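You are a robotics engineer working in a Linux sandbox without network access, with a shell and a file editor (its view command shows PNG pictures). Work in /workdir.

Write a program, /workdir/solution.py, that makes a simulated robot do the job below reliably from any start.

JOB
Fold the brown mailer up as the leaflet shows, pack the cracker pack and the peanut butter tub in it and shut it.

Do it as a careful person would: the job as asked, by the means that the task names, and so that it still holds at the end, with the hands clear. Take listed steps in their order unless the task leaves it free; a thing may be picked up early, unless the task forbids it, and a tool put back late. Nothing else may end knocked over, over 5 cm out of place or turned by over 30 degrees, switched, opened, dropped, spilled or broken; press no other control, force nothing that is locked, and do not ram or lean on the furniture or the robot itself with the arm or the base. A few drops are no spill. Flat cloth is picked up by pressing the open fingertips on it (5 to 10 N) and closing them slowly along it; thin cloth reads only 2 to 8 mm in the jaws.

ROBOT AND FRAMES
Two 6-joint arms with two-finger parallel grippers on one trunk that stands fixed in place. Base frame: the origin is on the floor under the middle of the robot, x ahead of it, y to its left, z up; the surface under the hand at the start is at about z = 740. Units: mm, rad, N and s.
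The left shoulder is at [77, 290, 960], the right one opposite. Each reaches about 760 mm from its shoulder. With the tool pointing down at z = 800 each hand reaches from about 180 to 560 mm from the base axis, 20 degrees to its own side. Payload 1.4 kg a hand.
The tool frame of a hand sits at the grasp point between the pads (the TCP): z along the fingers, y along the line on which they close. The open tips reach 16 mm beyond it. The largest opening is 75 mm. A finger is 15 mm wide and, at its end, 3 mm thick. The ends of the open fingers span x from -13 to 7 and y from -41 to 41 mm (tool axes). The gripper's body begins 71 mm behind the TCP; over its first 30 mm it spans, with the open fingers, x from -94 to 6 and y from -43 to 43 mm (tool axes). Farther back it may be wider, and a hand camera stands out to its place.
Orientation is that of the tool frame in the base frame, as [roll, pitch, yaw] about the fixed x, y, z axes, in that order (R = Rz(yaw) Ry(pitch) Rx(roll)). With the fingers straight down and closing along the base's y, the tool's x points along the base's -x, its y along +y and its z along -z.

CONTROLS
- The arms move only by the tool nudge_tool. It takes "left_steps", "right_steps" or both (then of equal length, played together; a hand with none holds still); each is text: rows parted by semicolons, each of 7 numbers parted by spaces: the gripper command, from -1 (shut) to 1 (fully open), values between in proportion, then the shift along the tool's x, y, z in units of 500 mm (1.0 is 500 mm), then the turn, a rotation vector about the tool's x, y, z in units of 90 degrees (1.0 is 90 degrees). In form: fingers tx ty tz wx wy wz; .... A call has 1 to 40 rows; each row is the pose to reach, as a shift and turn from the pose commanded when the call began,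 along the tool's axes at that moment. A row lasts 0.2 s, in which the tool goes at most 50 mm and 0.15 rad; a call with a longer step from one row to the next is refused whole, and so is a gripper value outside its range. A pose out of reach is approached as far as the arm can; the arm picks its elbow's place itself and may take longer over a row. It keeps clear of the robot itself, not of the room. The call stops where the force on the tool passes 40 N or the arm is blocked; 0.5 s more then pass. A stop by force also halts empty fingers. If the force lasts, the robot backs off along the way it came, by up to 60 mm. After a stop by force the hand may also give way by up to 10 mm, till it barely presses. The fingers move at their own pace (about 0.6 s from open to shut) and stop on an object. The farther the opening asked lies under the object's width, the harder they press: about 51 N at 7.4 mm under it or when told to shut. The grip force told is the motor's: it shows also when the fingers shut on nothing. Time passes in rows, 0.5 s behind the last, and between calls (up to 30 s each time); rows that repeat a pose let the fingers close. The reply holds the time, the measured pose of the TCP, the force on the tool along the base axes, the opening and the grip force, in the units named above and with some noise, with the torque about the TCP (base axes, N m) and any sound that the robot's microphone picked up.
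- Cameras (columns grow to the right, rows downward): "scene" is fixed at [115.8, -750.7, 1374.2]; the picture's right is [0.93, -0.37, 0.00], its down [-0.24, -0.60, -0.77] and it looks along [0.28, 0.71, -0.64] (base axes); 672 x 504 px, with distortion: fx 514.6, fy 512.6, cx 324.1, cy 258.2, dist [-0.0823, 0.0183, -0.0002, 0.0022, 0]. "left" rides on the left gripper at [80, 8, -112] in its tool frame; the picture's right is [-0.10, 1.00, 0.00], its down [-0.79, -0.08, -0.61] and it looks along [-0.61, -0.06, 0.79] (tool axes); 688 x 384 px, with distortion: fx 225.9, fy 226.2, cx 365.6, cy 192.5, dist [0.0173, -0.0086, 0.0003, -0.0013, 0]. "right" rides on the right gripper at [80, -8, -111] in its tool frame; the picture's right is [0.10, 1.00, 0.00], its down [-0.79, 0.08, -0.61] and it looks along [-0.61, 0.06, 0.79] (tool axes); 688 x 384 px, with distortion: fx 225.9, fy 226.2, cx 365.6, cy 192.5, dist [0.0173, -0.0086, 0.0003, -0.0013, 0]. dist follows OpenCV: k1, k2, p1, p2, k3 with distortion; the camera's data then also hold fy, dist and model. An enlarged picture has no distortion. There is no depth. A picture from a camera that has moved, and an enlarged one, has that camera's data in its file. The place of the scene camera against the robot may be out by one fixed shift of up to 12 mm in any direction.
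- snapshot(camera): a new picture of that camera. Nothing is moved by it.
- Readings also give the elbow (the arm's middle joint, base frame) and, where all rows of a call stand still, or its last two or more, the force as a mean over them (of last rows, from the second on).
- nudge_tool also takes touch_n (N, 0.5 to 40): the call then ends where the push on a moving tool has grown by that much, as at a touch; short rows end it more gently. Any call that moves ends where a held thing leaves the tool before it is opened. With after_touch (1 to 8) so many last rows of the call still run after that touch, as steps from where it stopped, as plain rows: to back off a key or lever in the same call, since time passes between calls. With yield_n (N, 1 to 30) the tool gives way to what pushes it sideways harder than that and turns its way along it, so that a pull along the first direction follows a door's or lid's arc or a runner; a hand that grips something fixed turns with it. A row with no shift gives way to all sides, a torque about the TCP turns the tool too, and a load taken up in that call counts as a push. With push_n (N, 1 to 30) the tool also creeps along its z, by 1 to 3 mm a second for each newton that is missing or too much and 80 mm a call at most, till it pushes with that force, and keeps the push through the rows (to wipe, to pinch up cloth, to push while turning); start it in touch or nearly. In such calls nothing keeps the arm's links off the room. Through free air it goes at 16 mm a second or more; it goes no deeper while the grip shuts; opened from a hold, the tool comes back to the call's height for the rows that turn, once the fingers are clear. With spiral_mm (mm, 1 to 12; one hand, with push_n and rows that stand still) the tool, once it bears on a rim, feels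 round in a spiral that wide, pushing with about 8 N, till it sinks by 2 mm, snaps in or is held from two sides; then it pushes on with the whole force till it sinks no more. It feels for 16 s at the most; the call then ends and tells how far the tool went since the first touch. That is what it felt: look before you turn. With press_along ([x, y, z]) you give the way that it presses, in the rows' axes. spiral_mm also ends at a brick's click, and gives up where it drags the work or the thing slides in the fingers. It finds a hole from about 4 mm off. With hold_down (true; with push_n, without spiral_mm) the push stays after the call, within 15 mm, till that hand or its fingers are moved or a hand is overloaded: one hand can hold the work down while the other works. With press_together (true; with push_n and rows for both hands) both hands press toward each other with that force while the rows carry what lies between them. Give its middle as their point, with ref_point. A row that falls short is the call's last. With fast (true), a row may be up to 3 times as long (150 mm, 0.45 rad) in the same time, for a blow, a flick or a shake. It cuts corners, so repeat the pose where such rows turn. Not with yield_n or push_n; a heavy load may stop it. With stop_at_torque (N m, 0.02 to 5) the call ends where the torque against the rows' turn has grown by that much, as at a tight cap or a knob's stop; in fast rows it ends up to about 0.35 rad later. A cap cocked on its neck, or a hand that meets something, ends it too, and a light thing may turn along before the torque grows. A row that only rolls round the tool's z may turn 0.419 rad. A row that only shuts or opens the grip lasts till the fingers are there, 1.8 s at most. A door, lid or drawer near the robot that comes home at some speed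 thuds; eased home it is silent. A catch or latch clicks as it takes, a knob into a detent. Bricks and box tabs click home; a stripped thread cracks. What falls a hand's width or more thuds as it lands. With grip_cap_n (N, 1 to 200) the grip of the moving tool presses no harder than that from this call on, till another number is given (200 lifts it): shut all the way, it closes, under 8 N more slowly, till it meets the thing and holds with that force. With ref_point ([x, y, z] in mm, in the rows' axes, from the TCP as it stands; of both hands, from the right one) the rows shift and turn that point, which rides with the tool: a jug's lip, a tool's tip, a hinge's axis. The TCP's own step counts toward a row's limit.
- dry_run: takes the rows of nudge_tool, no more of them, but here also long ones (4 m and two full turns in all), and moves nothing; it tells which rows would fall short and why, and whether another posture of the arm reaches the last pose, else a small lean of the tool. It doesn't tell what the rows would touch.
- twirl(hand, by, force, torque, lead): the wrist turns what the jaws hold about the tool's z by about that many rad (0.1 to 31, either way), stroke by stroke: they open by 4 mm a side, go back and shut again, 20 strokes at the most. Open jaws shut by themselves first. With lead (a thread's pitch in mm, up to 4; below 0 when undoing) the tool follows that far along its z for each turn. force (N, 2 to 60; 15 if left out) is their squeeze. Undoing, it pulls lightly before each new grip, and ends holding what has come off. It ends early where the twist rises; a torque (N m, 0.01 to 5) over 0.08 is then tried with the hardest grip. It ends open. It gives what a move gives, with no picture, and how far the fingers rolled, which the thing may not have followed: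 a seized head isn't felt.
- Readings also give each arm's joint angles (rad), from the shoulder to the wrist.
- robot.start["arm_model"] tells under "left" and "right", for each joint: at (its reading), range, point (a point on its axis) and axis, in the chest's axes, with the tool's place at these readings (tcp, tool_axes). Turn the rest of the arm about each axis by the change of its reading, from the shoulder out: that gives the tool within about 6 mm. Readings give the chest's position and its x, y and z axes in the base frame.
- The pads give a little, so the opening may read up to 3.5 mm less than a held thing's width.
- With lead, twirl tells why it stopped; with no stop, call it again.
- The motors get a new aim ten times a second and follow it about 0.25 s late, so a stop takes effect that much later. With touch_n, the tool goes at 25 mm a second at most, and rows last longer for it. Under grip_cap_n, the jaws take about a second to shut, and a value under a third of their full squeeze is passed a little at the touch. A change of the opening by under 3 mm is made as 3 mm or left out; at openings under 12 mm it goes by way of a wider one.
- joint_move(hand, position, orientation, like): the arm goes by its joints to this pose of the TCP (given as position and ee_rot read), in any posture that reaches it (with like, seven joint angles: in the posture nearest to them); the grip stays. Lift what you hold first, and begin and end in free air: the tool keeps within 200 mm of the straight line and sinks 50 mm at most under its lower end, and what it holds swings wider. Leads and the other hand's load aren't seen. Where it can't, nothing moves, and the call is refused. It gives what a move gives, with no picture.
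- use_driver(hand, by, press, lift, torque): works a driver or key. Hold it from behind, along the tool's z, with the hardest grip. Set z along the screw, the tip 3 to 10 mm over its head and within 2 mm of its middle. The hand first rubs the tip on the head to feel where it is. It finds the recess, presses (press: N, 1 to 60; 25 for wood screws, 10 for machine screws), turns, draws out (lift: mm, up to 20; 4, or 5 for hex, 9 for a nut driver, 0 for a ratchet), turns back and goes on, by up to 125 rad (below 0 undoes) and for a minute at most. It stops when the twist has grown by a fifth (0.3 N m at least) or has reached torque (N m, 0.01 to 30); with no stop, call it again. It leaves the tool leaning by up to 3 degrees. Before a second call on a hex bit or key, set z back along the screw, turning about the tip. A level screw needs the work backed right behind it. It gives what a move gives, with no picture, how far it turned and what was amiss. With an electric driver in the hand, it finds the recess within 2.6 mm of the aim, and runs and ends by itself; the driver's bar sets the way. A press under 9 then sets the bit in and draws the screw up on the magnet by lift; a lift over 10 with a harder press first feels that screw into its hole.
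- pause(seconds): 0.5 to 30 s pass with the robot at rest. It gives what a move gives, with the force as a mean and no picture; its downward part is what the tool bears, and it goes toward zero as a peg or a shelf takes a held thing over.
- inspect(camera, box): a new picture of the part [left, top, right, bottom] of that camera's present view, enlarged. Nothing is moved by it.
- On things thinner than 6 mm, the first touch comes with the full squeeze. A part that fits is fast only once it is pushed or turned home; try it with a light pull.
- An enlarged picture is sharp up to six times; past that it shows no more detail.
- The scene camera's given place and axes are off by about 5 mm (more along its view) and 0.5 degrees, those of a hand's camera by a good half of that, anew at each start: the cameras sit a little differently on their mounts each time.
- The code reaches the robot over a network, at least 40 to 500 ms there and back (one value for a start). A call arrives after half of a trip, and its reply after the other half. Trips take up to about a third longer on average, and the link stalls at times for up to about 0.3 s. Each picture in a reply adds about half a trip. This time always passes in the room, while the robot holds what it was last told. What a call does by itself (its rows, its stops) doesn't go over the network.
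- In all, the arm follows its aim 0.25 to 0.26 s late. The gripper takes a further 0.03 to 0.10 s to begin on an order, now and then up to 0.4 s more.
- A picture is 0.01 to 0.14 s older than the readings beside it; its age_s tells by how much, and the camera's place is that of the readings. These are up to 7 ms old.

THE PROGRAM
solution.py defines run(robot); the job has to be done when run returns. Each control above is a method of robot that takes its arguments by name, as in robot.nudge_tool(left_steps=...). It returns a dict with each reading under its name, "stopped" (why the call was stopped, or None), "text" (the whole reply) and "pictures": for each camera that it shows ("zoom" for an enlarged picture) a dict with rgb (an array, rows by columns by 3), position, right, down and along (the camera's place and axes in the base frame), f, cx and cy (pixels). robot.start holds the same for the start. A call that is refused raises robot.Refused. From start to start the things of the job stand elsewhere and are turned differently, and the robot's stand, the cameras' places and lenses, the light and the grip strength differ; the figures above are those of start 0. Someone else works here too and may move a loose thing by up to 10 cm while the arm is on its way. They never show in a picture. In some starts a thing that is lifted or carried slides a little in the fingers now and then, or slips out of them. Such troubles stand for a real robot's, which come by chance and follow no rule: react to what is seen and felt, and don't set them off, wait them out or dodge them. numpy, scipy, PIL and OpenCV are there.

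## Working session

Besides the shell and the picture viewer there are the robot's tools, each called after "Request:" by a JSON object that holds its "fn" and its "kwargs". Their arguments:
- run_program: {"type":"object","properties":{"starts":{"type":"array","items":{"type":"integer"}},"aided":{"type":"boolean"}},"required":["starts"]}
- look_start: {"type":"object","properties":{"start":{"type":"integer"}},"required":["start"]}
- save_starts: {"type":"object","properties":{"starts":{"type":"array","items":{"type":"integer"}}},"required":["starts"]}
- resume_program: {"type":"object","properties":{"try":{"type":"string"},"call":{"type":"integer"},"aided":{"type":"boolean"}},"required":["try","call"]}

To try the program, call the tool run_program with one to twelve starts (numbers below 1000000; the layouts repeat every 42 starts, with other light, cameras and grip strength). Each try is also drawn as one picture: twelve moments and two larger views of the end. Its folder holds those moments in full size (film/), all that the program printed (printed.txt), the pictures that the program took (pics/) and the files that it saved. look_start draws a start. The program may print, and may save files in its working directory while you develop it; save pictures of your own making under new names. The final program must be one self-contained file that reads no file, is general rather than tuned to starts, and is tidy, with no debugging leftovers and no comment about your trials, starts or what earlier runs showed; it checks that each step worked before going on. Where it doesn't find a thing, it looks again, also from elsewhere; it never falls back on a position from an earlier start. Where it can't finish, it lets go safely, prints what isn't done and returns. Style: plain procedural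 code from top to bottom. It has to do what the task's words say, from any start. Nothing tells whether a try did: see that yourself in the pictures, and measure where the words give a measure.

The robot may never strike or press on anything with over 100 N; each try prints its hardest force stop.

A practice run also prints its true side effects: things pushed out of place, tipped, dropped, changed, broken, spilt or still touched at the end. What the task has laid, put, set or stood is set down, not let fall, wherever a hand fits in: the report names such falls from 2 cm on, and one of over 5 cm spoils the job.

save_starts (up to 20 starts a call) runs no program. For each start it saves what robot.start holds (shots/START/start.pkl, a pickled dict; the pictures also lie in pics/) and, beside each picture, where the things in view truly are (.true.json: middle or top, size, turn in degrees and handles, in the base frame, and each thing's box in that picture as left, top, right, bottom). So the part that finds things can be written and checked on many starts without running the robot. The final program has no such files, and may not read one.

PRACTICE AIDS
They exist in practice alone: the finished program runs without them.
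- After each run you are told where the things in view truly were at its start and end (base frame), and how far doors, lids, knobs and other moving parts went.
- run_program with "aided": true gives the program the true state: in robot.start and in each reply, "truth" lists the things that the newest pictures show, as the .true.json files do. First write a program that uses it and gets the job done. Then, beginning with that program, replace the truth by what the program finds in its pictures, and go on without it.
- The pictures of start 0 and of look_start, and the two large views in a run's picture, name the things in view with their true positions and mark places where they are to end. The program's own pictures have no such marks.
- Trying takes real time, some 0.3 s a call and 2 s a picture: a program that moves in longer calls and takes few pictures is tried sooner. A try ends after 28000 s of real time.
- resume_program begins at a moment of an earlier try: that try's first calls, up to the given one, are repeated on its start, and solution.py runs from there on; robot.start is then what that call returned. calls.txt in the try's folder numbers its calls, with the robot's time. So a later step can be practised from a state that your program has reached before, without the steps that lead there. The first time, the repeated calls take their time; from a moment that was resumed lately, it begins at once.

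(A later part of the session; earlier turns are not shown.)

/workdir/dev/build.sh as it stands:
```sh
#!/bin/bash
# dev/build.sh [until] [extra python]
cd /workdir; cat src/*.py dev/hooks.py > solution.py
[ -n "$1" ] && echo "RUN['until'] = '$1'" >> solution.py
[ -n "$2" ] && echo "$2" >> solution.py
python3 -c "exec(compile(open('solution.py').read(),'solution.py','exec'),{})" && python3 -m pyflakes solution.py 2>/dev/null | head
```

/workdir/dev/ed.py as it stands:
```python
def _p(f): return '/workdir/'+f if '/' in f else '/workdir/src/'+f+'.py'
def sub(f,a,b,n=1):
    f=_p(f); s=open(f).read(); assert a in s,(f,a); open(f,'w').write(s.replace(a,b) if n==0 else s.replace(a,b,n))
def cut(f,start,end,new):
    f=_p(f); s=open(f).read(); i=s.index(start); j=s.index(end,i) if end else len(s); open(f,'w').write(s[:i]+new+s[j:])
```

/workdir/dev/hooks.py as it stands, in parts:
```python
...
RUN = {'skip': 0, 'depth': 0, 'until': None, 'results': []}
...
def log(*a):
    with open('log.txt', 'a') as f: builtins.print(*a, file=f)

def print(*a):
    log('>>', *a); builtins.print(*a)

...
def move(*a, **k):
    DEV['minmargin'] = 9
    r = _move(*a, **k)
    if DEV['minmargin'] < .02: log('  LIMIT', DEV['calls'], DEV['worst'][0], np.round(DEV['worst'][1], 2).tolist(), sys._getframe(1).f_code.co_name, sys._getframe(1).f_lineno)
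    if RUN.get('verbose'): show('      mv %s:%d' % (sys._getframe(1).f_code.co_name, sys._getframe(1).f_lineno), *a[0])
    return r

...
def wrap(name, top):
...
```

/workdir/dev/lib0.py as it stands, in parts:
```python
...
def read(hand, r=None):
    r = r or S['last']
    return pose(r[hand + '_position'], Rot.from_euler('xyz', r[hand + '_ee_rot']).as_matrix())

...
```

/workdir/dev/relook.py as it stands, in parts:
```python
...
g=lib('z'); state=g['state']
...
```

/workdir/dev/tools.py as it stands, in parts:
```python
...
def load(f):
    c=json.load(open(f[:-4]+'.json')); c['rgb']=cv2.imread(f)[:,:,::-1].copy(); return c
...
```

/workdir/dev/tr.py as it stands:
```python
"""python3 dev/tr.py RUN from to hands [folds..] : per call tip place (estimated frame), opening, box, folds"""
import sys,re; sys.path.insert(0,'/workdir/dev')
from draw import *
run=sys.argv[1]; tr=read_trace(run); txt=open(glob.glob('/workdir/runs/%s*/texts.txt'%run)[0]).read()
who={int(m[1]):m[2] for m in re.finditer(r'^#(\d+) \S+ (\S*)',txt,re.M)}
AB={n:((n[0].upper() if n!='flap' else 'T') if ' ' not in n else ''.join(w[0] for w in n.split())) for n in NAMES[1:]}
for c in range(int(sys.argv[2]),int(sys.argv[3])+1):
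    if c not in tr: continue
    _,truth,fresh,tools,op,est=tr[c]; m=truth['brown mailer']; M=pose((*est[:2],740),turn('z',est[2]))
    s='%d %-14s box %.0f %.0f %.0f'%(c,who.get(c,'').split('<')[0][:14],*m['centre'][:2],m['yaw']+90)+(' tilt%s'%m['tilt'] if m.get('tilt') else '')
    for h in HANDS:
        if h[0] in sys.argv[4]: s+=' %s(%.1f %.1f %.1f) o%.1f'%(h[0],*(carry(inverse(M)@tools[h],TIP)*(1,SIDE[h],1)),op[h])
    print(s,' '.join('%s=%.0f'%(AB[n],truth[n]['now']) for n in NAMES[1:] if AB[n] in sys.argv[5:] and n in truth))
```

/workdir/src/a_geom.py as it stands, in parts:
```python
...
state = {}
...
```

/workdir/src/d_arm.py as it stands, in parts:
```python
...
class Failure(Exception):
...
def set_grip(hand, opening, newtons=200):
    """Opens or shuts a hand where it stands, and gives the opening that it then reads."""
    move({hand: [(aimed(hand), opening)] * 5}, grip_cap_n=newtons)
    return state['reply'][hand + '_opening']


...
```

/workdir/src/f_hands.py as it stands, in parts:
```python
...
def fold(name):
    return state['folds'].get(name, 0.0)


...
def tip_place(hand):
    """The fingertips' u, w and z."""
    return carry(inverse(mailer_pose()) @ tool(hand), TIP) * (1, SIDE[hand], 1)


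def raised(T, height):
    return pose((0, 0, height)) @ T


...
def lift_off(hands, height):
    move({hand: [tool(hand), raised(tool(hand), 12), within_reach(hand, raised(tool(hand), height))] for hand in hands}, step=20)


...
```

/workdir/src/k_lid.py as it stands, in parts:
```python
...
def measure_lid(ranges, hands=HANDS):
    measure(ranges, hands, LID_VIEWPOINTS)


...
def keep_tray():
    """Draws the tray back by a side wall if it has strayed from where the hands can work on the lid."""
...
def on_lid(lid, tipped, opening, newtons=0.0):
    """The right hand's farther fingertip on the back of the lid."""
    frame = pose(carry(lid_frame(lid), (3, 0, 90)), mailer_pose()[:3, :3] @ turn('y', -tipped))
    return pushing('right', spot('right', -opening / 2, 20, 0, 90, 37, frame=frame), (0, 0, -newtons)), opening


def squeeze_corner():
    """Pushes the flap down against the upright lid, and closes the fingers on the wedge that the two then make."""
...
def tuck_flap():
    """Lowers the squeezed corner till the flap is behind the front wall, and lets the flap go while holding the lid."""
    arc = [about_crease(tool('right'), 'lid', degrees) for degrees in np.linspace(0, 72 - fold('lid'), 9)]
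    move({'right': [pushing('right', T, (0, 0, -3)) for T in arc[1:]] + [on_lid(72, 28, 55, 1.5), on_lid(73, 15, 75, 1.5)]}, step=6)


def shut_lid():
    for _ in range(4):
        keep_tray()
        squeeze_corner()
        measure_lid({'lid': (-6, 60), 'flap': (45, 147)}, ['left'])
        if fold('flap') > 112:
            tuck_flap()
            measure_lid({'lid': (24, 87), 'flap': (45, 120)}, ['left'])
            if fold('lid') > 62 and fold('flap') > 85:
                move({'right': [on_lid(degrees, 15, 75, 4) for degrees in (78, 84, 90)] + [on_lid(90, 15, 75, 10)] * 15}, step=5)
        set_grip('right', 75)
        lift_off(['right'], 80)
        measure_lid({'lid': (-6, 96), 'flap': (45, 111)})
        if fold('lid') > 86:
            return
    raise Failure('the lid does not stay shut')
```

View /tmp/a.png

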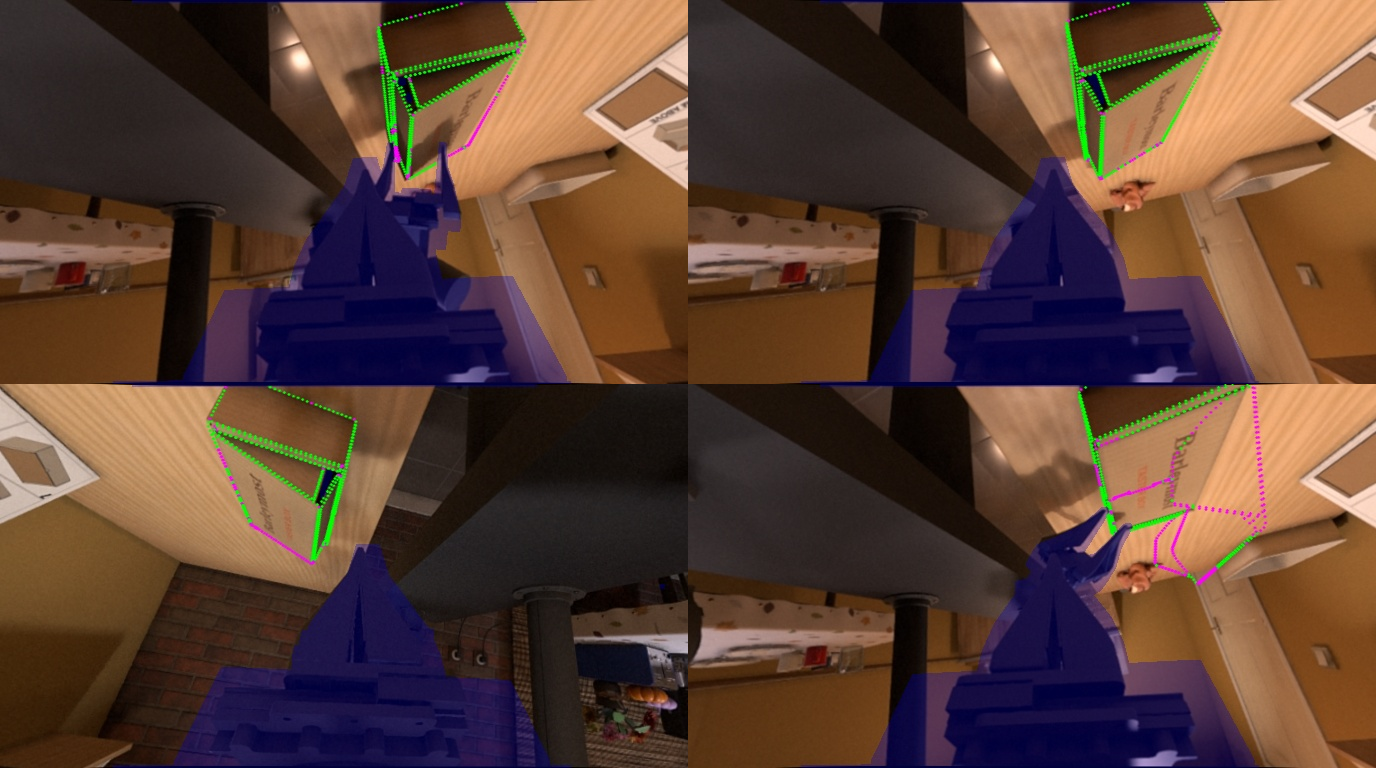

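```bash
cd /workdir; cat > /tmp/e.py <<'EOF'
exec(open('/workdir/dev/ed.py').read())
cut('k_lid','def shut_lid',None,'''def press_lid():
    """Presses the lid home. If it sticks, the flap's edge is pinched off the front wall for a part of the way."""
    for attempt in range(3):
        move({'right': [on_lid(degrees, 15, 75, 4) for degrees in (78, 84, 90)] + [on_lid(90, 15, 75, 10)] * 15}, step=5)
        if tip_place('right')[2] < 74:
            return
        lid, pinched = min(fold('lid'), 70), 42 - 4 * attempt
        move({'right': [on_lid(degrees, tipped, opening, newtons) for degrees, tipped, opening, newtons in (
            (lid - 8, 15, 75, 0), (lid, 22, 75, 2), (lid, 25, pinched, 3), (lid + 6, 25, pinched, 4), (lid + 6, 15, 75, 4))]}, step=5)


def flap_tucked():
    return fold('lid') > 62 and fold('flap') > 85


def shut_lid():
    for _ in range(4):
        if flap_tucked():
            move({'right': [(raised(on_lid(fold('lid'), 15, 75)[0], height), 75) for height in (70, 15)]}, step=25)
        else:
            keep_tray()
            squeeze_corner()
            measure_lid({'lid': (-6, 60), 'flap': (45, 147)}, ['left'])
            if fold('flap') > 112:
                tuck_flap()
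                measure_lid({'lid': (24, 87), 'flap': (45, 120)}, ['left'])
        if flap_tucked():
            press_lid()
        set_grip('right', 75)
        lift_off(['right'], 80)
        measure_lid({'lid': (-6, 96), 'flap': (45, 111)})
        if fold('lid') > 86:
            return
    raise Failure('the lid does not stay shut')
''')
EOF
python3 /tmp/e.py; dev/build.sh
```

```text
(no output)
```

Request:
{"fn": "resume_program", "kwargs": {"try": "093_start55", "call": 370, "aided": true}}

```text
start 55: the program ran to its end; ended at 819 s after 35 calls; force stops 0; side effects: none; picture: runs/094_start55/film.png
truly, at the start (base frame, mm): brown mailer middle [415.0, 16.0, 741.0], turned -72.0 degrees; cracker pack middle [529.0, -336.0, 749.0], turned 128.0 degrees; brown mailer inside top [419.0, 18.0, 743.0], turned -72.0 degrees; peanut butter tub middle [468.0, 410.0, 752.0], turned -61.0 degrees; brown mailer left front ear middle [279.0, 115.0, 741.0], turned to -0.0 degrees (shut 90.0, open 0.0); brown mailer left wall top middle [360.0, 189.0, 741.0], turned to 0.0 degrees (shut 90.0, open 0.0); brown mailer left outer wall middle [372.0, 153.0, 741.0], turned to 0.0 degrees (shut 90.0, open 0.0); brown mailer left inner wall middle [349.0, 224.0, 741.0], turned to 0.0 degrees (shut 90.0, open 0.0); brown mailer front wall middle [319.0, -14.0, 741.0], turned to 0.0 degrees (shut 90.0, open 0.0); brown mailer left back ear middle [469.0, 175.0, 741.0], turned to 0.0 degrees (shut 90.0, open 0.0); orange t-shirt middle [415.0, -628.0, 768.0], its own corners (two of the hem, then the upper outer ends) [[417.0, -584.0, 742.0], [405.0, -654.0, 741.0], [481.0, -605.0, 751.0], [445.0, -554.0, 741.0]], the middle of its top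 edge [449.0, -572.0, 754.0], 19% lying open; brown mailer back wall middle [511.0, 47.0, 741.0], turned to -0.0 degrees (shut 90.0, open 0.0); brown mailer left lid wing middle [570.0, 195.0, 741.0], turned to 0.0 degrees (shut 90.0, open 0.0); brown mailer right front ear middle [361.0, -143.0, 741.0], turned to -0.0 degrees (shut 90.0, open 0.0); brown mailer right outer wall middle [458.0, -120.0, 741.0], turned to 0.0 degrees (shut 90.0, open 0.0); brown mailer lid middle [606.0, 77.0, 741.0], turned to 0.0 degrees (shut 90.0, open 0.0)
truly, at the end (base frame, mm): brown mailer left wall top middle [384.0, 110.0, 811.0], turned to 87.2 degrees (shut 90.0, open 0.0); brown mailer right wall top middle [385.0, -100.0, 811.0], turned to 84.4 degrees (shut 90.0, open 0.0); brown mailer left outer wall middle [384.0, 114.0, 776.0], turned to 89.6 degrees (shut 90.0, open 0.0); brown mailer right outer wall middle [385.0, -103.0, 776.0], turned to 89.6 degrees (shut 90.0, open 0.0); brown mailer left inner wall middle [384.0, 106.0, 777.0], turned to 92.2 degrees (shut 90.0, open 0.0); brown mailer right inner wall middle [385.0, -96.0, 777.0], turned to 95.0 degrees (shut 90.0, open 0.0); brown mailer left lid wing middle [384.0, 99.0, 782.0], turned to 96.3 degrees (shut 90.0, open 0.0); brown mailer lid middle [384.0, 5.0, 808.0], turned to 90.9 degrees (shut 90.0, open 0.0); orange t-shirt middle [415.0, -628.0, 768.0], its own corners (two of the hem, then the upper outer ends) [[417.0, -584.0, 742.0], [405.0, -654.0, 741.0], [481.0, -605.0, 751.0], [445.0, -554.0, 741.0]], the middle of its top edge [449.0, -572.0, 754.0], 19% lying open; brown mailer front wall middle [317.0, 5.0, 776.0], turned to 89.2 degrees (shut 90.0, open 0.0); brown mailer tuck flap middle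 [320.0, 5.0, 775.0], turned to 88.7 degrees (shut 90.0, open 0.0); brown mailer back wall middle [450.0, 5.0, 776.0], turned to 91.1 degrees (shut 90.0, open 0.0)
truly, parts that move: brown mailer left front ear turns from 90 (shut) to 0 (open) degrees: -0 at the start, -41.4 to 165.1 on the way, 89.6 at the end; brown mailer left wall top turns from 90 (shut) to 0 (open) degrees: 0 at the start, 0 to 98.4 on the way, 87.2 at the end; brown mailer left outer wall turns from 90 (shut) to 0 (open) degrees: 0 at the start, 0 to 90.4 on the way, 89.6 at the end; brown mailer left inner wall turns from 90 (shut) to 0 (open) degrees: 0 at the start, -0.1 to 110.1 on the way, 92.2 at the end; brown mailer front wall turns from 90 (shut) to 0 (open) degrees: 0 at the start, 0 to 149.9 on the way, 89.2 at the end; brown mailer left back ear turns from 90 (shut) to 0 (open) degrees: 0 at the start, 0 to 153 on the way, 89.6 at the end; brown mailer back wall turns from 90 (shut) to 0 (open) degrees: -0 at the start, -0.1 to 91.1 on the way, 91.1 at the end; brown mailer left lid wing turns from 90 (shut) to 0 (open) degrees: 0 at the start, 0 to 167.3 on the way, 96.3 at the end
The mailer is folded, packed and shut.
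```

```bash
cd /workdir; cat runs/094_start55/log.txt | cut -c1-170 | sed 's/  */ /g'; python3 dev/tr.py 094_start55 371 400 r F L T | grep -v -E 'stand_back|resync'
```

```text
RESUMED /workdir/runs/093_start55/mark_370.pkl
 keep_tray c370 box [384 7 0] T=56
 STOP 374 squeeze_corner<shut_lid in row 22 (right hand): the held thing left the tool; the commanded pose
 squeeze_corner c375 box [383 7 0] L=12 T=108
 look c378 l ok [0.84] 1s err [-2.1 -2. -0.1] L=16(12) T=108(108)
 look c384 lr ok [0.85] 2s err [-3.3 -2.5 -0.4] L=6(3) T=69(70)
 keep_tray c384 box [383 7 0] L=3 T=70
 squeeze_corner c388 box [385 8 0] L=20 T=115
 look c390 l ok [0.83] 1s err [-2.9 -2.9 -0.2] L=23(20) T=113(115)
 tuck_flap c391 box [386 8 1] L=68 T=103 rw=89
 look c393 l ok [0.84] 1s err [-3.2 -4.3 -1.4] L=72(68) T=100(103)
 press_lid c394 box [384 5 0] L=91 T=89
 look c399 lr ok [0.72] 1s err [-2.4 -2.4 -1. ] L=94(91) T=81(89)!!
== shut_lid t=806 c399 box [384 5 0] F=89 B=91 L=91 T=89 lfe=90 lbe=90 lo=90 lt=87 li=92 lw=96 rfe=90 rbe=90 ro=90 rt=84 ri=95 rw=89
>> The mailer is folded, packed and shut.
371 squeeze_corner box 384 7 0 r(90.6 47.5 262.8) o61.8 F=90 L=-6 T=56
372 squeeze_corner box 384 7 0 r(86.6 20.9 232.4) o61.8 F=90 L=-6 T=56
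373 settle         box 384 7 0 r(87.0 20.9 230.5) o61.8 F=90 L=-6 T=56
374 squeeze_corner box 383 7 0 r(30.2 20.9 175.7) o42.3 F=90 L=13 T=108
375 squeeze_corner box 383 7 0 r(30.3 20.9 175.6) o42.3 F=90 L=12 T=108
378 take_view      box 383 7 0 r(30.3 20.9 175.7) o42.3 F=90 L=12 T=108
379 set_grip       box 383 7 0 r(29.8 22.7 175.1) o75.1 F=90 L=11 T=94
380 lift_off       box 383 7 0 r(31.9 22.4 247.5) o75.1 F=90 L=3 T=70
383 take_view      box 383 7 0 r(-100.6 165.9 198.1) o0.0 F=90 L=3 T=70
384 take_view      box 383 7 0 r(-100.6 165.9 198.1) o0.0 F=90 L=3 T=70
385 squeeze_corner box 383 7 0 r(57.5 46.4 249.8) o62.1 F=90 L=3 T=70
386 squeeze_corner box 383 7 0 r(55.5 20.3 222.2) o62.1 F=90 L=3 T=70
387 settle         box 383 7 0 r(55.9 19.9 219.5) o62.1 F=90 L=3 T=70
388 squeeze_corner box 385 8 0 r(19.3 21.4 165.4) o41.8 F=90 L=20 T=115
390 take_view      box 385 8 0 r(19.4 21.6 165.3) o41.8 F=90 L=20 T=115
391 tuck_flap      box 386 8 1 r(-45.4 20.5 95.9) o75.1 F=89 L=68 T=103
393 take_view      box 386 8 1 r(-45.4 20.4 96.0) o75.1 F=89 L=68 T=103
394 press_lid      box 384 5 0 r(-56.8 24.1 63.1) o75.1 F=89 L=91 T=89
395 set_grip       box 384 5 0 r(-56.8 24.1 63.1) o75.1 F=89 L=91 T=89
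396 lift_off       box 384 5 0 r(-57.4 26.4 139.8) o75.1 F=89 L=91 T=89
398 take_view      box 384 5 0 r(-101.4 165.1 196.9) o0.0 F=89 L=91 T=89
399 take_view      box 384 5 0 r(-101.4 165.1 196.9) o0.0 F=89 L=91 T=89
400 let_go         box 384 5 0 r(-98.6 164.7 196.9) o0.0 F=89 L=91 T=89
```

```bash
cd /workdir; for r in runs/09[03]*; do r=$(basename $r); for c in $(grep -E '^  squeeze_corner c' runs/$r/log.txt | sed -E 's/.* c([0-9]+) .*/\1/'); do t=$(grep -E '^#[0-9]+ nudge_tool tuck_flap' runs/$r/texts.txt | tr -d '#' | cut -d' ' -f1 | awk -v c=$c '$1>c' | head -1); echo "$r $(python3 dev/tr.py $r $c $c r L T | cut -d' ' -f3-) -> $(python3 dev/tr.py $r $t $t r F L T | sed 's/.*box/box/')"; done; done | sed 's/  */ /g'
```

```text
(no output)
```

```bash
cd /workdir; for r in runs/09[03]*; do r=$(basename $r); for c in $(grep -E '^ +squeeze_corner +c' runs/$r/log.txt | sed -E 's/.* c([0-9]+) .*/\1/'); do t=$(grep -E '^#[0-9]+ nudge_tool tuck_flap' runs/$r/texts.txt | tr -d '#' | cut -d' ' -f1 | awk -v c=$c '$1>c' | head -1); echo "$r $(python3 dev/tr.py $r $c $c r L T | cut -d' ' -f3-) -> $(python3 dev/tr.py $r $t $t r F L T | sed 's/.*box/box/')"; done; done | sed 's/  */ /g'
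```

```text
090_start43 box 372 -3 2 r(31.7 21.6 169.0) o42.2 L=15 T=120 -> box 373 -2 1 r(-42.1 19.3 99.1) o75.0 F=89 L=64 T=104
090_start45 box 377 18 1 r(28.9 20.2 166.7) o42.1 L=15 T=123 -> box 376 18 0 r(-42.6 19.4 99.6) o74.9 F=89 L=65 T=104
090_start46 box 381 0 3 r(38.5 22.3 165.1) o41.5 L=7 T=128 -> box 380 3 2 r(-43.2 19.7 97.5) o75.0 F=89 L=64 T=104
090_start47 box 404 -1 -3 r(39.4 21.6 167.5) o42.3 L=7 T=125 -> box 404 0 -4 r(-43.1 18.7 98.8) o75.0 F=89 L=65 T=104
090_start48 box 374 3 3 r(39.0 21.5 166.6) o41.8 L=7 T=125 -> box 372 3 2 r(-42.6 19.4 99.1) o74.8 F=89 L=64 T=104
090_start49 box 377 4 0 r(36.5 21.8 167.5) o40.9 L=10 T=124 -> box 376 6 0 r(-44.0 19.2 98.3) o75.0 F=89 L=65 T=104
090_start50 box 392 -7 -2 r(30.0 21.3 166.1) o42.3 L=15 T=122 -> box 393 -6 -2 r(-43.5 19.8 97.6) o75.1 F=89 L=65 T=104
090_start54 box 377 -4 0 r(35.0 22.0 164.5) o42.0 L=10 T=128 -> box 376 -3 -1 r(-41.6 18.9 98.4) o75.0 F=89 L=64 T=104
090_start56 box 378 3 -1 r(42.1 21.9 167.9) o41.6 L=4 T=126 -> box 376 4 -1 r(-44.0 18.4 97.7) o74.9 F=89 L=65 T=104
090_start59 box 369 -1 2 r(36.4 21.2 168.7) o42.7 L=11 T=120 -> box 367 1 1 r(-43.9 20.1 97.2) o75.0 F=89 L=64 T=104
090_start60 box 380 -2 -4 r(39.2 23.2 166.9) o42.4 L=7 T=127 -> box 377 -1 -4 r(-42.3 20.7 97.0) o75.0 F=89 L=65 T=104
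093_start42 box 388 -3 -4 r(29.1 21.3 168.1) o41.9 L=15 T=122 -> box 387 -3 -4 r(-43.4 19.4 98.0) o74.9 F=89 L=66 T=104
093_start44 box 396 16 0 r(31.2 22.0 164.8) o40.1 L=13 T=128 -> box 387 18 -1 r(-43.2 19.3 98.1) o74.5 F=90 L=64 T=104
093_start51 box 386 10 1 r(36.9 22.5 167.4) o40.8 L=9 T=127 -> box 384 12 0 r(-43.1 20.1 97.5) o75.1 F=89 L=65 T=104
093_start52 box 392 23 -2 r(33.6 22.8 164.4) o42.1 L=12 T=128 -> box 391 26 -3 r(-43.3 20.4 97.2) o75.0 F=89 L=65 T=104
093_start55 box 384 7 1 r(39.5 21.9 176.7) o40.9 L=7 T=115 -> box 372 4 -5 r(-47.9 21.0 91.8) o75.1 F=88 L=68 T=102
093_start55 box 403 31 2 r(-22.8 24.4 75.3) o42.3 L=90 T=89 -> box 403 31 2 r(-59.7 47.1 57.4) o42.6 F=90 L=91 T=89
093_start57 box 366 4 -3 r(31.4 22.5 165.2) o41.8 L=13 T=126 -> box 365 5 -4 r(-43.7 19.9 98.1) o75.0 F=89 L=66 T=104
093_start58 box 389 -12 -4 r(31.4 21.9 166.9) o40.1 L=13 T=125 -> box 388 -12 -4 r(-41.3 18.6 99.7) o74.9 F=89 L=63 T=104
093_start61 box 383 15 -1 r(30.5 21.1 163.9) o41.2 L=13 T=128 -> box 380 16 -2 r(-43.4 19.5 97.8) o74.8 F=89 L=65 T=104
093_start85 box 378 -2 2 r(31.6 21.0 168.4) o41.8 L=14 T=120 -> box 378 -1 2 r(-43.5 18.5 98.2) o74.9 F=90 L=64 T=104
093_start88 box 388 15 -2 r(39.1 23.5 167.9) o40.8 L=9 T=125 -> box 388 17 -2 r(-43.1 19.2 98.3) o75.0 F=89 L=65 T=104
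093_start95 box 397 4 -3 r(40.8 22.7 168.2) o41.1 L=7 T=125 -> box 399 5 -4 r(-42.8 20.0 97.9) o75.0 F=89 L=65 T=104
093_start96 box 377 -1 -3 r(31.4 22.0 164.4) o41.8 L=14 T=128 -> box 375 0 -4 r(-42.2 19.0 98.5) o75.0 F=89 L=65 T=104
```

```bash
cd /workdir; cat > dev/mkmark.py <<'EOF'
"""python3 dev/mkmark.py RUN_start viewcall : makes a mark at a snapshot call (state before that look is absorbed)"""
import sys,pickle,glob,re
d='/workdir/runs/'+sys.argv[1]; c=int(sys.argv[2])
m=max(f for f in glob.glob(d+'/mark_*.pkl') if int(f[-7:-4])<c)
keep,dev,results=pickle.load(open(m,'rb'))
v=pickle.load(open(d+'/view_%03d.pkl'%c,'rb'))
dev['time']=float([l.split()[1] for l in open(d+'/calls.txt') if l.split()[0]==str(c)][0]); dev['calls']=c; dev['truth']=v[2]
pickle.dump((v[0],dev,results),open(d+'/mark_%03d.pkl'%c,'wb')); print(m,dev['time'],dev['step'])
EOF
python3 dev/mkmark.py 093_start55 381
cat > /tmp/x.py <<'EOF'
def shut_lid():
    RUN['verbose'] = True
    measure_lid({'lid': (24, 87), 'flap': (45, 120)}, ['left'])
    press_lid()
    set_grip('right', 75)
    lift_off(['right'], 80)
    measure_lid({'lid': (-6, 96), 'flap': (45, 111)})
wrap('shut_lid', True)
EOF
dev/build.sh "" "$(cat /tmp/x.py)"
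```

```text
/workdir/runs/093_start55/mark_370.pkl 778.0 26
```

Request:
{"fn": "resume_program", "kwargs": {"try": "093_start55", "call": 381, "aided": true}}

```text
start 55: the program ran to its end; ended at 852 s after 27 calls; force stops 0; side effects: none; picture: runs/095_start55/film.png
truly, at the start (base frame, mm): brown mailer middle [415.0, 16.0, 741.0], turned -72.0 degrees; cracker pack middle [529.0, -336.0, 749.0], turned 128.0 degrees; brown mailer inside top [419.0, 18.0, 743.0], turned -72.0 degrees; peanut butter tub middle [468.0, 410.0, 752.0], turned -61.0 degrees; brown mailer left front ear middle [279.0, 115.0, 741.0], turned to -0.0 degrees (shut 90.0, open 0.0); brown mailer left wall top middle [360.0, 189.0, 741.0], turned to 0.0 degrees (shut 90.0, open 0.0); brown mailer left outer wall middle [372.0, 153.0, 741.0], turned to 0.0 degrees (shut 90.0, open 0.0); brown mailer left inner wall middle [349.0, 224.0, 741.0], turned to 0.0 degrees (shut 90.0, open 0.0); brown mailer front wall middle [319.0, -14.0, 741.0], turned to 0.0 degrees (shut 90.0, open 0.0); brown mailer left back ear middle [469.0, 175.0, 741.0], turned to 0.0 degrees (shut 90.0, open 0.0); orange t-shirt middle [415.0, -628.0, 768.0], its own corners (two of the hem, then the upper outer ends) [[417.0, -584.0, 742.0], [405.0, -654.0, 741.0], [481.0, -605.0, 751.0], [445.0, -554.0, 741.0]], the middle of its top edge [449.0, -572.0, 754.0], 19% lying open; brown mailer back wall middle [511.0, 47.0, 741.0], turned to -0.0 degrees (shut 90.0, open 0.0); brown mailer left lid wing middle [570.0, 195.0, 741.0], turned to 0.0 degrees (shut 90.0, open 0.0); brown mailer right front ear middle [361.0, -143.0, 741.0], turned to -0.0 degrees (shut 90.0, open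 0.0); brown mailer right outer wall middle [458.0, -120.0, 741.0], turned to 0.0 degrees (shut 90.0, open 0.0); brown mailer lid middle [606.0, 77.0, 741.0], turned to 0.0 degrees (shut 90.0, open 0.0)
truly, at the end (base frame, mm): brown mailer middle [361.0, 6.0, 741.0], turned -94.0 degrees; cracker pack middle [367.0, -30.0, 752.0], turned -93.0 degrees; peanut butter tub middle [369.0, 74.0, 755.0], turned -92.0 degrees; brown mailer right wall top middle [353.0, -99.0, 811.0], turned to 84.2 degrees (shut 90.0, open 0.0); brown mailer left wall top middle [369.0, 111.0, 811.0], turned to 86.8 degrees (shut 90.0, open 0.0); brown mailer left lid wing middle [363.0, 103.0, 818.0], turned to 89.9 degrees (shut 90.0, open 0.0); brown mailer right lid wing middle [348.0, -91.0, 818.0], turned to 88.5 degrees (shut 90.0, open 0.0); brown mailer right outer wall middle [353.0, -102.0, 776.0], turned to 89.6 degrees (shut 90.0, open 0.0); brown mailer left outer wall middle [369.0, 114.0, 776.0], turned to 89.6 degrees (shut 90.0, open 0.0); brown mailer tuck flap middle [304.0, 10.0, 840.0], turned to 103.5 degrees (shut 90.0, open 0.0); brown mailer lid middle [368.0, 5.0, 841.0], turned to 61.3 degrees (shut 90.0, open 0.0); brown mailer front wall middle [294.0, 11.0, 776.0], turned to 88.8 degrees (shut 90.0, open 0.0); orange t-shirt middle [415.0, -628.0, 768.0], its own corners (two of the hem, then the upper outer ends) [[417.0, -584.0, 742.0], [405.0, -654.0, 741.0], [481.0, -605.0, 751.0], [445.0, -554.0, 741.0]], the middle of its top edge [449.0, -572.0, 754.0], 19% lying open; brown mailer back wall middle [426.0, 1.0, 776.0], turned to 91.1 degrees (shut 90.0, open 0.0)
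truly, parts that move: brown mailer left front ear turns from 90 (shut) to 0 (open) degrees: -0 at the start, -0 to 89.6 on the way, 89.6 at the end; brown mailer left wall top turns from 90 (shut) to 0 (open) degrees: 0 at the start, 0 to 87.4 on the way, 86.8 at the end; brown mailer left outer wall turns from 90 (shut) to 0 (open) degrees: 0 at the start, 0 to 89.6 on the way, 89.6 at the end; brown mailer left inner wall turns from 90 (shut) to 0 (open) degrees: 0 at the start, 0 to 92.6 on the way, 92.6 at the end; brown mailer front wall turns from 90 (shut) to 0 (open) degrees: 0 at the start, 0 to 90.9 on the way, 88.8 at the end; brown mailer left back ear turns from 90 (shut) to 0 (open) degrees: 0 at the start, 0 to 89.6 on the way, 89.6 at the end; brown mailer back wall turns from 90 (shut) to 0 (open) degrees: -0 at the start, -0 to 91.1 on the way, 91.1 at the end; brown mailer left lid wing turns from 90 (shut) to 0 (open) degrees: 0 at the start, 0 to 96.5 on the way, 89.9 at the end
The mailer is folded, packed and shut.
```

```bash
cd /workdir; cat runs/095_start55/log.txt | cut -c1-170 | sed 's/  */ /g' | head -30; grep -A24 -E '^#[0-9]+ nudge_tool press_lid' runs/095_start55/texts.txt | grep -E '^#|right_wrist'
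```

```text
RESUMED /workdir/runs/093_start55/mark_381.pkl
 mv stand_back:852 c382 box [372 4 -5] F=88 L=68 T=102 rw=89 l[-101.6 164. 200. ] 0.0/42N
 look c383 l ok [0.69] 1s err [ 9.1 -8. 6.5] L=74(68)!! T=109(102)!!
 mv press_lid:1665 c384 box [372 4 -5] F=90 T=104 r[-46.4 15.3 84.8] 74.8/0N
 STOP 385 press_lid<shut_lid in row 31 (right hand): the held thing left the tool; the commanded pose
 mv press_lid:1669 c387 box [374 7 -5] F=88 T=102 lw=90 r[-47.2 20.8 89.1] 75.1/0N
 mv press_lid:1665 c388 box [376 13 -5] F=90 T=104 r[-45.6 17.8 84.8] 74.5/0N
 STOP 389 press_lid<shut_lid in row 31 (right hand): the held thing left the tool; the commanded pose
 mv press_lid:1669 c391 box [369 10 -4] F=88 L=70 r[-48.1 23.3 87.1] 74.8/0N
 mv press_lid:1665 c392 box [369 10 -4] L=78 T=107 r[-47.3 20.9 74.5] 74.5/0N
 STOP 393 press_lid<shut_lid in row 31 (right hand): the held thing left the tool; the commanded pose
 mv press_lid:1669 c395 box [364 8 -4] L=72 T=102 r[-52.7 25.6 85.3] 74.8/0N
 press_lid c395 box [364 8 -4] 
 mv set_grip:575 c396 box [364 8 -4] r[-53.2 25.1 85.2] 74.8/0N
 mv lift_off:837 c397 box [361 6 -4] L=61 T=104 r[-57.4 29. 156.6] 75.1/0N
 mv stand_back:852 c398 box [361 6 -4] l[-100.3 164.7 200.9] 0.0/42N r[-104.4 167. 195.8] 0.0/42N
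 look c402 lr ok [0.36, 0.77] 3s err [-4.2 -3.9 -0.8] L=65(61) T=104(104) lw=100(90)!!
== shut_lid t=837 c402 box [361 6 -4] F=89 B=91 L=61 T=104 lfe=90 lbe=90 lo=90 lt=87 li=93 lw=90 rfe=90 rbe=90 ro=90 rt=84 ri=95 rw=88
>> The mailer is folded, packed and shut.
 mv let_go:847 c403 box [361 6 -4] l[-93.4 149. 200.8] 0.0/41N r[-56.6 179. 199.7] 0.0/41N
 mv let_go:848 c404 box [361 6 -4] l[-93.3 149.1 200.8] 36.0/0N r[-56.6 179.1 199.7] 36.0/0N
 mv withdraw:1704 c405 box [361 6 -4] l[-98. 183.9 247.8] 36.0/0N
 mv withdraw:1704 c406 box [361 6 -4] r[-53.2 213.4 247.7] 36.0/0N
 mv withdraw:1706 c407 box [361 6 -4] l[-86.3 320.2 189.9] 36.0/0N
 mv withdraw:1706 c408 box [361 6 -4] r[-29.3 334.3 190.7] 36.0/0N
#384 nudge_tool press_lid<shut_lid
right_wrist_force: [-1.0, -5.5, 23.3]
right_wrist_torque: [-0.15, 0.65, 0.25]
#385 nudge_tool press_lid<shut_lid
right_wrist_force: [-1.1, -0.7, 0.6]
right_wrist_torque: [0.04, -0.08, -0.02]
#386 nudge_tool press_lid<shut_lid
right_wrist_force: [0.0, -1.1, 5.6]
right_wrist_torque: [0.0, -0.18, 0.05]
#387 nudge_tool press_lid<shut_lid
right_wrist_force: [4.0, 1.7, 2.5]
right_wrist_torque: [-0.03, -0.12, 0.05]
#388 nudge_tool press_lid<shut_lid
right_wrist_force: [0.4, -4.1, 21.3]
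right_wrist_torque: [-0.13, 0.56, 0.2]
#389 nudge_tool press_lid<shut_lid
right_wrist_force: [-0.1, -0.3, 0.4]
right_wrist_torque: [0.01, -0.08, -0.03]
#390 nudge_tool press_lid<shut_lid
right_wrist_force: [-0.5, 0.0, 5.5]
right_wrist_torque: [0.03, -0.16, -0.06]
#391 nudge_tool press_lid<shut_lid
right_wrist_force: [-0.1, -0.3, 3.4]
right_wrist_torque: [0.03, -0.03, 0.03]
#392 nudge_tool press_lid<shut_lid
right_wrist_force: [0.5, -1.5, 14.7]
right_wrist_torque: [-0.13, 0.05, 0.02]
#393 nudge_tool press_lid<shut_lid
right_wrist_force: [-0.6, 0.5, 0.9]
right_wrist_torque: [0.03, -0.08, -0.03]
#394 nudge_tool press_lid<shut_lid
right_wrist_force: [0.4, 1.9, 4.5]
right_wrist_torque: [-0.07, -0.28, -0.01]
#395 nudge_tool press_lid<shut_lid
right_wrist_force: [-0.2, -1.1, 3.8]
right_wrist_torque: [-0.04, -0.09, 0.04]
#396 nudge_tool set_grip<shut_lid
```

```bash
cd /workdir; ls dev; head -30 dev/relook.py 2>/dev/null
```

```text
build.sh
cal1.py
cal2.py
cal3.py
cal_013_start1.pkl
cal_013_start13.pkl
cal_013_start3.pkl
coll.py
draw.py
e1.py
ed.py
ev.sh
head.py
hooks.py
lg.sh
lib0.py
lid_066_solution.py
lid_068.py
mkmark.py
mont.py
mos.py
old
rect.py
relook.py
rolls.py
t_find.py
t_goods.py
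tips.py
tools.py
tr.py
x1.py
x_body.py
x_shape.py
"""python3 dev/relook.py 'glob of look_*.pkl' [ranges] : redoes saved looks with the present src"""
import sys; sys.path.insert(0,'/workdir/dev')
from tools import *
import time
g=lib('z'); state=g['state']
ABBR={n:(n[0].upper() if n!='flap' else 'T') if ' ' not in n else ''.join(w[0] for w in n.split()) for n in g['NAMES'][1:]}
def relook(f,ranges0=None,edit=None):
    calls,ranges,who=pickle.load(open(f,'rb')); d=os.path.dirname(f)
    V=[pickle.load(open('%s/view_%03d.pkl'%(d,c),'rb')) for c in calls]
    state.clear(); state.update(V[0][0]); state.setdefault('latched',set())
    if edit: edit(state)
    pics=iter(V); views=[]
    def take(camera):
        views.append(g['open_view'](next(pics)[4],camera)); return views[-1]
    g['take_view']=take; ranges=ranges0 or ranges
    t0=time.process_time(); ok=g['look'](ranges,[v[1] for v in V]); truth=V[-1][2]
    tf={n:truth[n]['now'] for n in g['NAMES'][1:] if n in truth}; m=truth.get('brown mailer')
    tp=np.array([m['centre'][0],m['centre'][1],(m['yaw']+270)%360-180]) if m else np.zeros(3)
    bad=any(abs(state['folds'].get(n,0)-tf.get(n,0))>5 for n in ranges or {})
    return bad,'%s %s %s %.0fs err %s %s'%(f[5:],who[:30],ok,time.process_time()-t0,g['mailer_place']()-tp,' '.join('%s=%.0f(%.0f)%s'%(ABBR[n],state['folds'].get(n,0),tf.get(n,np.nan),'!!' if abs(state['folds'].get(n,0)-tf.get(n,0))>5 else '') for n in ranges or {})),views
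if __name__=='__main__':
    n=0
    for f in sorted(sum((glob.glob(p) for p in sys.argv[1].split()),[])):
        if not pickle.load(open(f,'rb'))[1]: continue
        bad,line,_=relook(f,eval(sys.argv[2]) if len(sys.argv)>2 and sys.argv[2] else None); n+=1
        if bad or len(sys.argv)>3: print(line,flush=True)
    print(n,'looks')
```

```bash
cd /workdir; cat > /tmp/r.py <<'EOF'
import sys,re; sys.path.insert(0,'/workdir/dev')
from relook import *
np.set_printoptions(precision=1,suppress=True)
part=int(sys.argv[1]); jobs=[]
for d in sorted(glob.glob('/workdir/runs/09[035]_*')):
    L=[(int(m[1]),m[2],float(m[3]),np.array(m[4].split(),float)) for m in re.finditer(r'look c(\d+) (\w+) ok \[([\d.]+)\] \d+s err \[([^\]]*)\]',open(d+'/log.txt').read())]
    for c,cams,s,e in L:
        if len(cams)==1 and s<0.78: jobs.append((d,c,cams,s,e,np.median([x[3] for x in L],0)))
print(len(jobs))
for d,c,cams,s,e,med in jobs[part::2]:
    f='%s/look_%03d.pkl'%(d,c); calls,ranges,who=pickle.load(open(f,'rb'))
    V=[pickle.load(open('%s/view_%03d.pkl'%(d,k),'rb')) for k in calls]
    state.clear(); state.update(V[0][0]); views=[g['open_view'](v[4],v[1]) for v in V]
    g['loosen'](20,7); s2=g['fit_views'](views,ranges or {}); m=V[-1][2]['brown mailer']
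    e2=g['mailer_place']()-np.array([m['centre'][0],m['centre'][1],(m['yaw']+270)%360-180])
    if np.abs(e2-e).max()>2.5: print(d[-11:],c,who[:34],s,e-med,'|','%.2f'%s2,e2-med,flush=True)
EOF
(OMP_NUM_THREADS=1 python3 /tmp/r.py 0 > /tmp/r0.txt & OMP_NUM_THREADS=1 python3 /tmp/r.py 1 > /tmp/r1.txt; wait); cat /tmp/r0.txt /tmp/r1.txt | sed 's/  */ /g'
```

```text
180
090_start48 273 lay_in_tray<pack_good 0.64 [-0.1 -0.5 -0.1] | 0.57 [0.7 8.7 0. ]
090_start50 291 lay_in_tray<pack_good 0.66 [-0.8 -0.1 0.3] | 0.66 [-5.7 1.6 0.6]
090_start59 322 lay_in_tray<pack_good 0.7 [-1. -0.1 0.1] | 0.71 [-5. 0.5 -0. ]
093_start57 312 lay_in_tray<pack_good 0.62 [ 0.6 0.3 -0.1] | 0.64 [0.5 6. 0. ]
093_start85 328 lay_in_tray<pack_good 0.66 [1.7 0.6 0.3] | 0.63 [2.3 9.8 0.6]
093_start95 263 lay_in_tray<pack_good 0.64 [0.9 0.7 0. ] | 0.63 [4. 0.4 0.2]
180
090_start43 332 lay_in_tray<pack_good 0.66 [-0.1 -0.1 -0.2] | 0.63 [-5.1 8.1 0. ]
090_start47 309 lay_in_tray<pack_good 0.61 [ 1. 0.2 -0.1] | 0.65 [-4.6 8.3 -0. ]
090_start56 293 lay_in_tray<pack_good 0.58 [3.2 8.7 0. ] | 0.75 [0.2 1.1 0.1]
090_start60 305 lay_in_tray<pack_good 0.75 [2.7 5. 0. ] | 0.75 [-0.1 0.7 -0.3]
093_start55 277 lay_in_tray<pack_good 0.65 [ 2.2 0.7 -0.3] | 0.57 [7.1 7.8 0.2]
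093_start88 270 lay_in_tray<pack_good 0.61 [-0.7 0. -0.2] | 0.61 [-5.5 7.5 -0.3]
```

```bash
cd /workdir; cat > /tmp/e.py <<'EOF'
exec(open('/workdir/dev/ed.py').read())
cut('k_lid','def press_lid','def flap_tucked','''def press_lid():
    """Presses the lid home with the farther finger; the hand tips so that the nearer one stays above the front wall."""
    path = [on_lid(degrees, tipped, 75, 4) for degrees, tipped in ((74, 5), (78, -3), (84, -5), (90, -5))]
    move({'right': path + [on_lid(90, -5, 75, 10)] * 15}, step=5)


''')
EOF
python3 /tmp/e.py; dev/build.sh "" "$(cat /tmp/x.py)"
```

```text
(no output)
```

Request:
{"fn": "resume_program", "kwargs": {"try": "093_start55", "call": 381, "aided": true}}

```text
start 55: the program ran to its end; ended at 806 s after 15 calls; force stops 0; side effects: none; picture: runs/096_start55/film.png
truly, at the start (base frame, mm): brown mailer middle [415.0, 16.0, 741.0], turned -72.0 degrees; cracker pack middle [529.0, -336.0, 749.0], turned 128.0 degrees; brown mailer inside top [419.0, 18.0, 743.0], turned -72.0 degrees; peanut butter tub middle [468.0, 410.0, 752.0], turned -61.0 degrees; brown mailer left front ear middle [279.0, 115.0, 741.0], turned to -0.0 degrees (shut 90.0, open 0.0); brown mailer left wall top middle [360.0, 189.0, 741.0], turned to 0.0 degrees (shut 90.0, open 0.0); brown mailer left outer wall middle [372.0, 153.0, 741.0], turned to 0.0 degrees (shut 90.0, open 0.0); brown mailer left inner wall middle [349.0, 224.0, 741.0], turned to 0.0 degrees (shut 90.0, open 0.0); brown mailer front wall middle [319.0, -14.0, 741.0], turned to 0.0 degrees (shut 90.0, open 0.0); brown mailer left back ear middle [469.0, 175.0, 741.0], turned to 0.0 degrees (shut 90.0, open 0.0); orange t-shirt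 middle [415.0, -628.0, 768.0], its own corners (two of the hem, then the upper outer ends) [[417.0, -584.0, 742.0], [405.0, -654.0, 741.0], [481.0, -605.0, 751.0], [445.0, -554.0, 741.0]], the middle of its top edge [449.0, -572.0, 754.0], 19% lying open; brown mailer back wall middle [511.0, 47.0, 741.0], turned to -0.0 degrees (shut 90.0, open 0.0); brown mailer left lid wing middle [570.0, 195.0, 741.0], turned to 0.0 degrees (shut 90.0, open 0.0); brown mailer right front ear middle [361.0, -143.0, 741.0], turned to -0.0 degrees (shut 90.0, open 0.0); brown mailer right outer wall middle [458.0, -120.0, 741.0], turned to 0.0 degrees (shut 90.0, open 0.0); brown mailer lid middle [606.0, 77.0, 741.0], turned to 0.0 degrees (shut 90.0, open 0.0)
truly, at the end (base frame, mm): brown mailer middle [371.0, 3.0, 741.0], turned -95.0 degrees; brown mailer right wall top middle [362.0, -102.0, 811.0], turned to 84.4 degrees (shut 90.0, open 0.0); brown mailer left wall top middle [380.0, 108.0, 811.0], turned to 87.3 degrees (shut 90.0, open 0.0); brown mailer right outer wall middle [361.0, -105.0, 776.0], turned to 89.6 degrees (shut 90.0, open 0.0); brown mailer right inner wall middle [362.0, -98.0, 777.0], turned to 95.0 degrees (shut 90.0, open 0.0); brown mailer left outer wall middle [381.0, 111.0, 776.0], turned to 89.6 degrees (shut 90.0, open 0.0); brown mailer left inner wall middle [380.0, 104.0, 777.0], turned to 92.0 degrees (shut 90.0, open 0.0); brown mailer left lid wing middle [380.0, 97.0, 782.0], turned to 96.1 degrees (shut 90.0, open 0.0); brown mailer lid middle [371.0, 3.0, 808.0], turned to 91.0 degrees (shut 90.0, open 0.0); brown mailer front wall middle [304.0, 9.0, 776.0], turned to 89.3 degrees (shut 90.0, open 0.0); brown mailer tuck flap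 middle [307.0, 8.0, 775.0], turned to 88.7 degrees (shut 90.0, open 0.0); orange t-shirt middle [415.0, -628.0, 768.0], its own corners (two of the hem, then the upper outer ends) [[417.0, -584.0, 742.0], [405.0, -654.0, 741.0], [481.0, -605.0, 751.0], [445.0, -554.0, 741.0]], the middle of its top edge [449.0, -572.0, 754.0], 19% lying open; brown mailer back wall middle [437.0, -3.0, 776.0], turned to 91.1 degrees (shut 90.0, open 0.0)
truly, parts that move: brown mailer left front ear turns from 90 (shut) to 0 (open) degrees: -0 at the start, -0 to 89.6 on the way, 89.6 at the end; brown mailer left wall top turns from 90 (shut) to 0 (open) degrees: 0 at the start, 0 to 87.4 on the way, 87.3 at the end; brown mailer left outer wall turns from 90 (shut) to 0 (open) degrees: 0 at the start, 0 to 89.6 on the way, 89.6 at the end; brown mailer left inner wall turns from 90 (shut) to 0 (open) degrees: 0 at the start, 0 to 92 on the way, 92 at the end; brown mailer front wall turns from 90 (shut) to 0 (open) degrees: 0 at the start, 0 to 89.3 on the way, 89.3 at the end; brown mailer left back ear turns from 90 (shut) to 0 (open) degrees: 0 at the start, 0 to 0 on the way, 0 at the end; brown mailer back wall turns from 90 (shut) to 0 (open) degrees: -0 at the start, -0 to 91.1 on the way, 91.1 at the end; brown mailer left lid wing turns from 90 (shut) to 0 (open) degrees: 0 at the start, 0 to 96.2 on the way, 96.1 at the end
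The mailer is folded, packed and shut.
```

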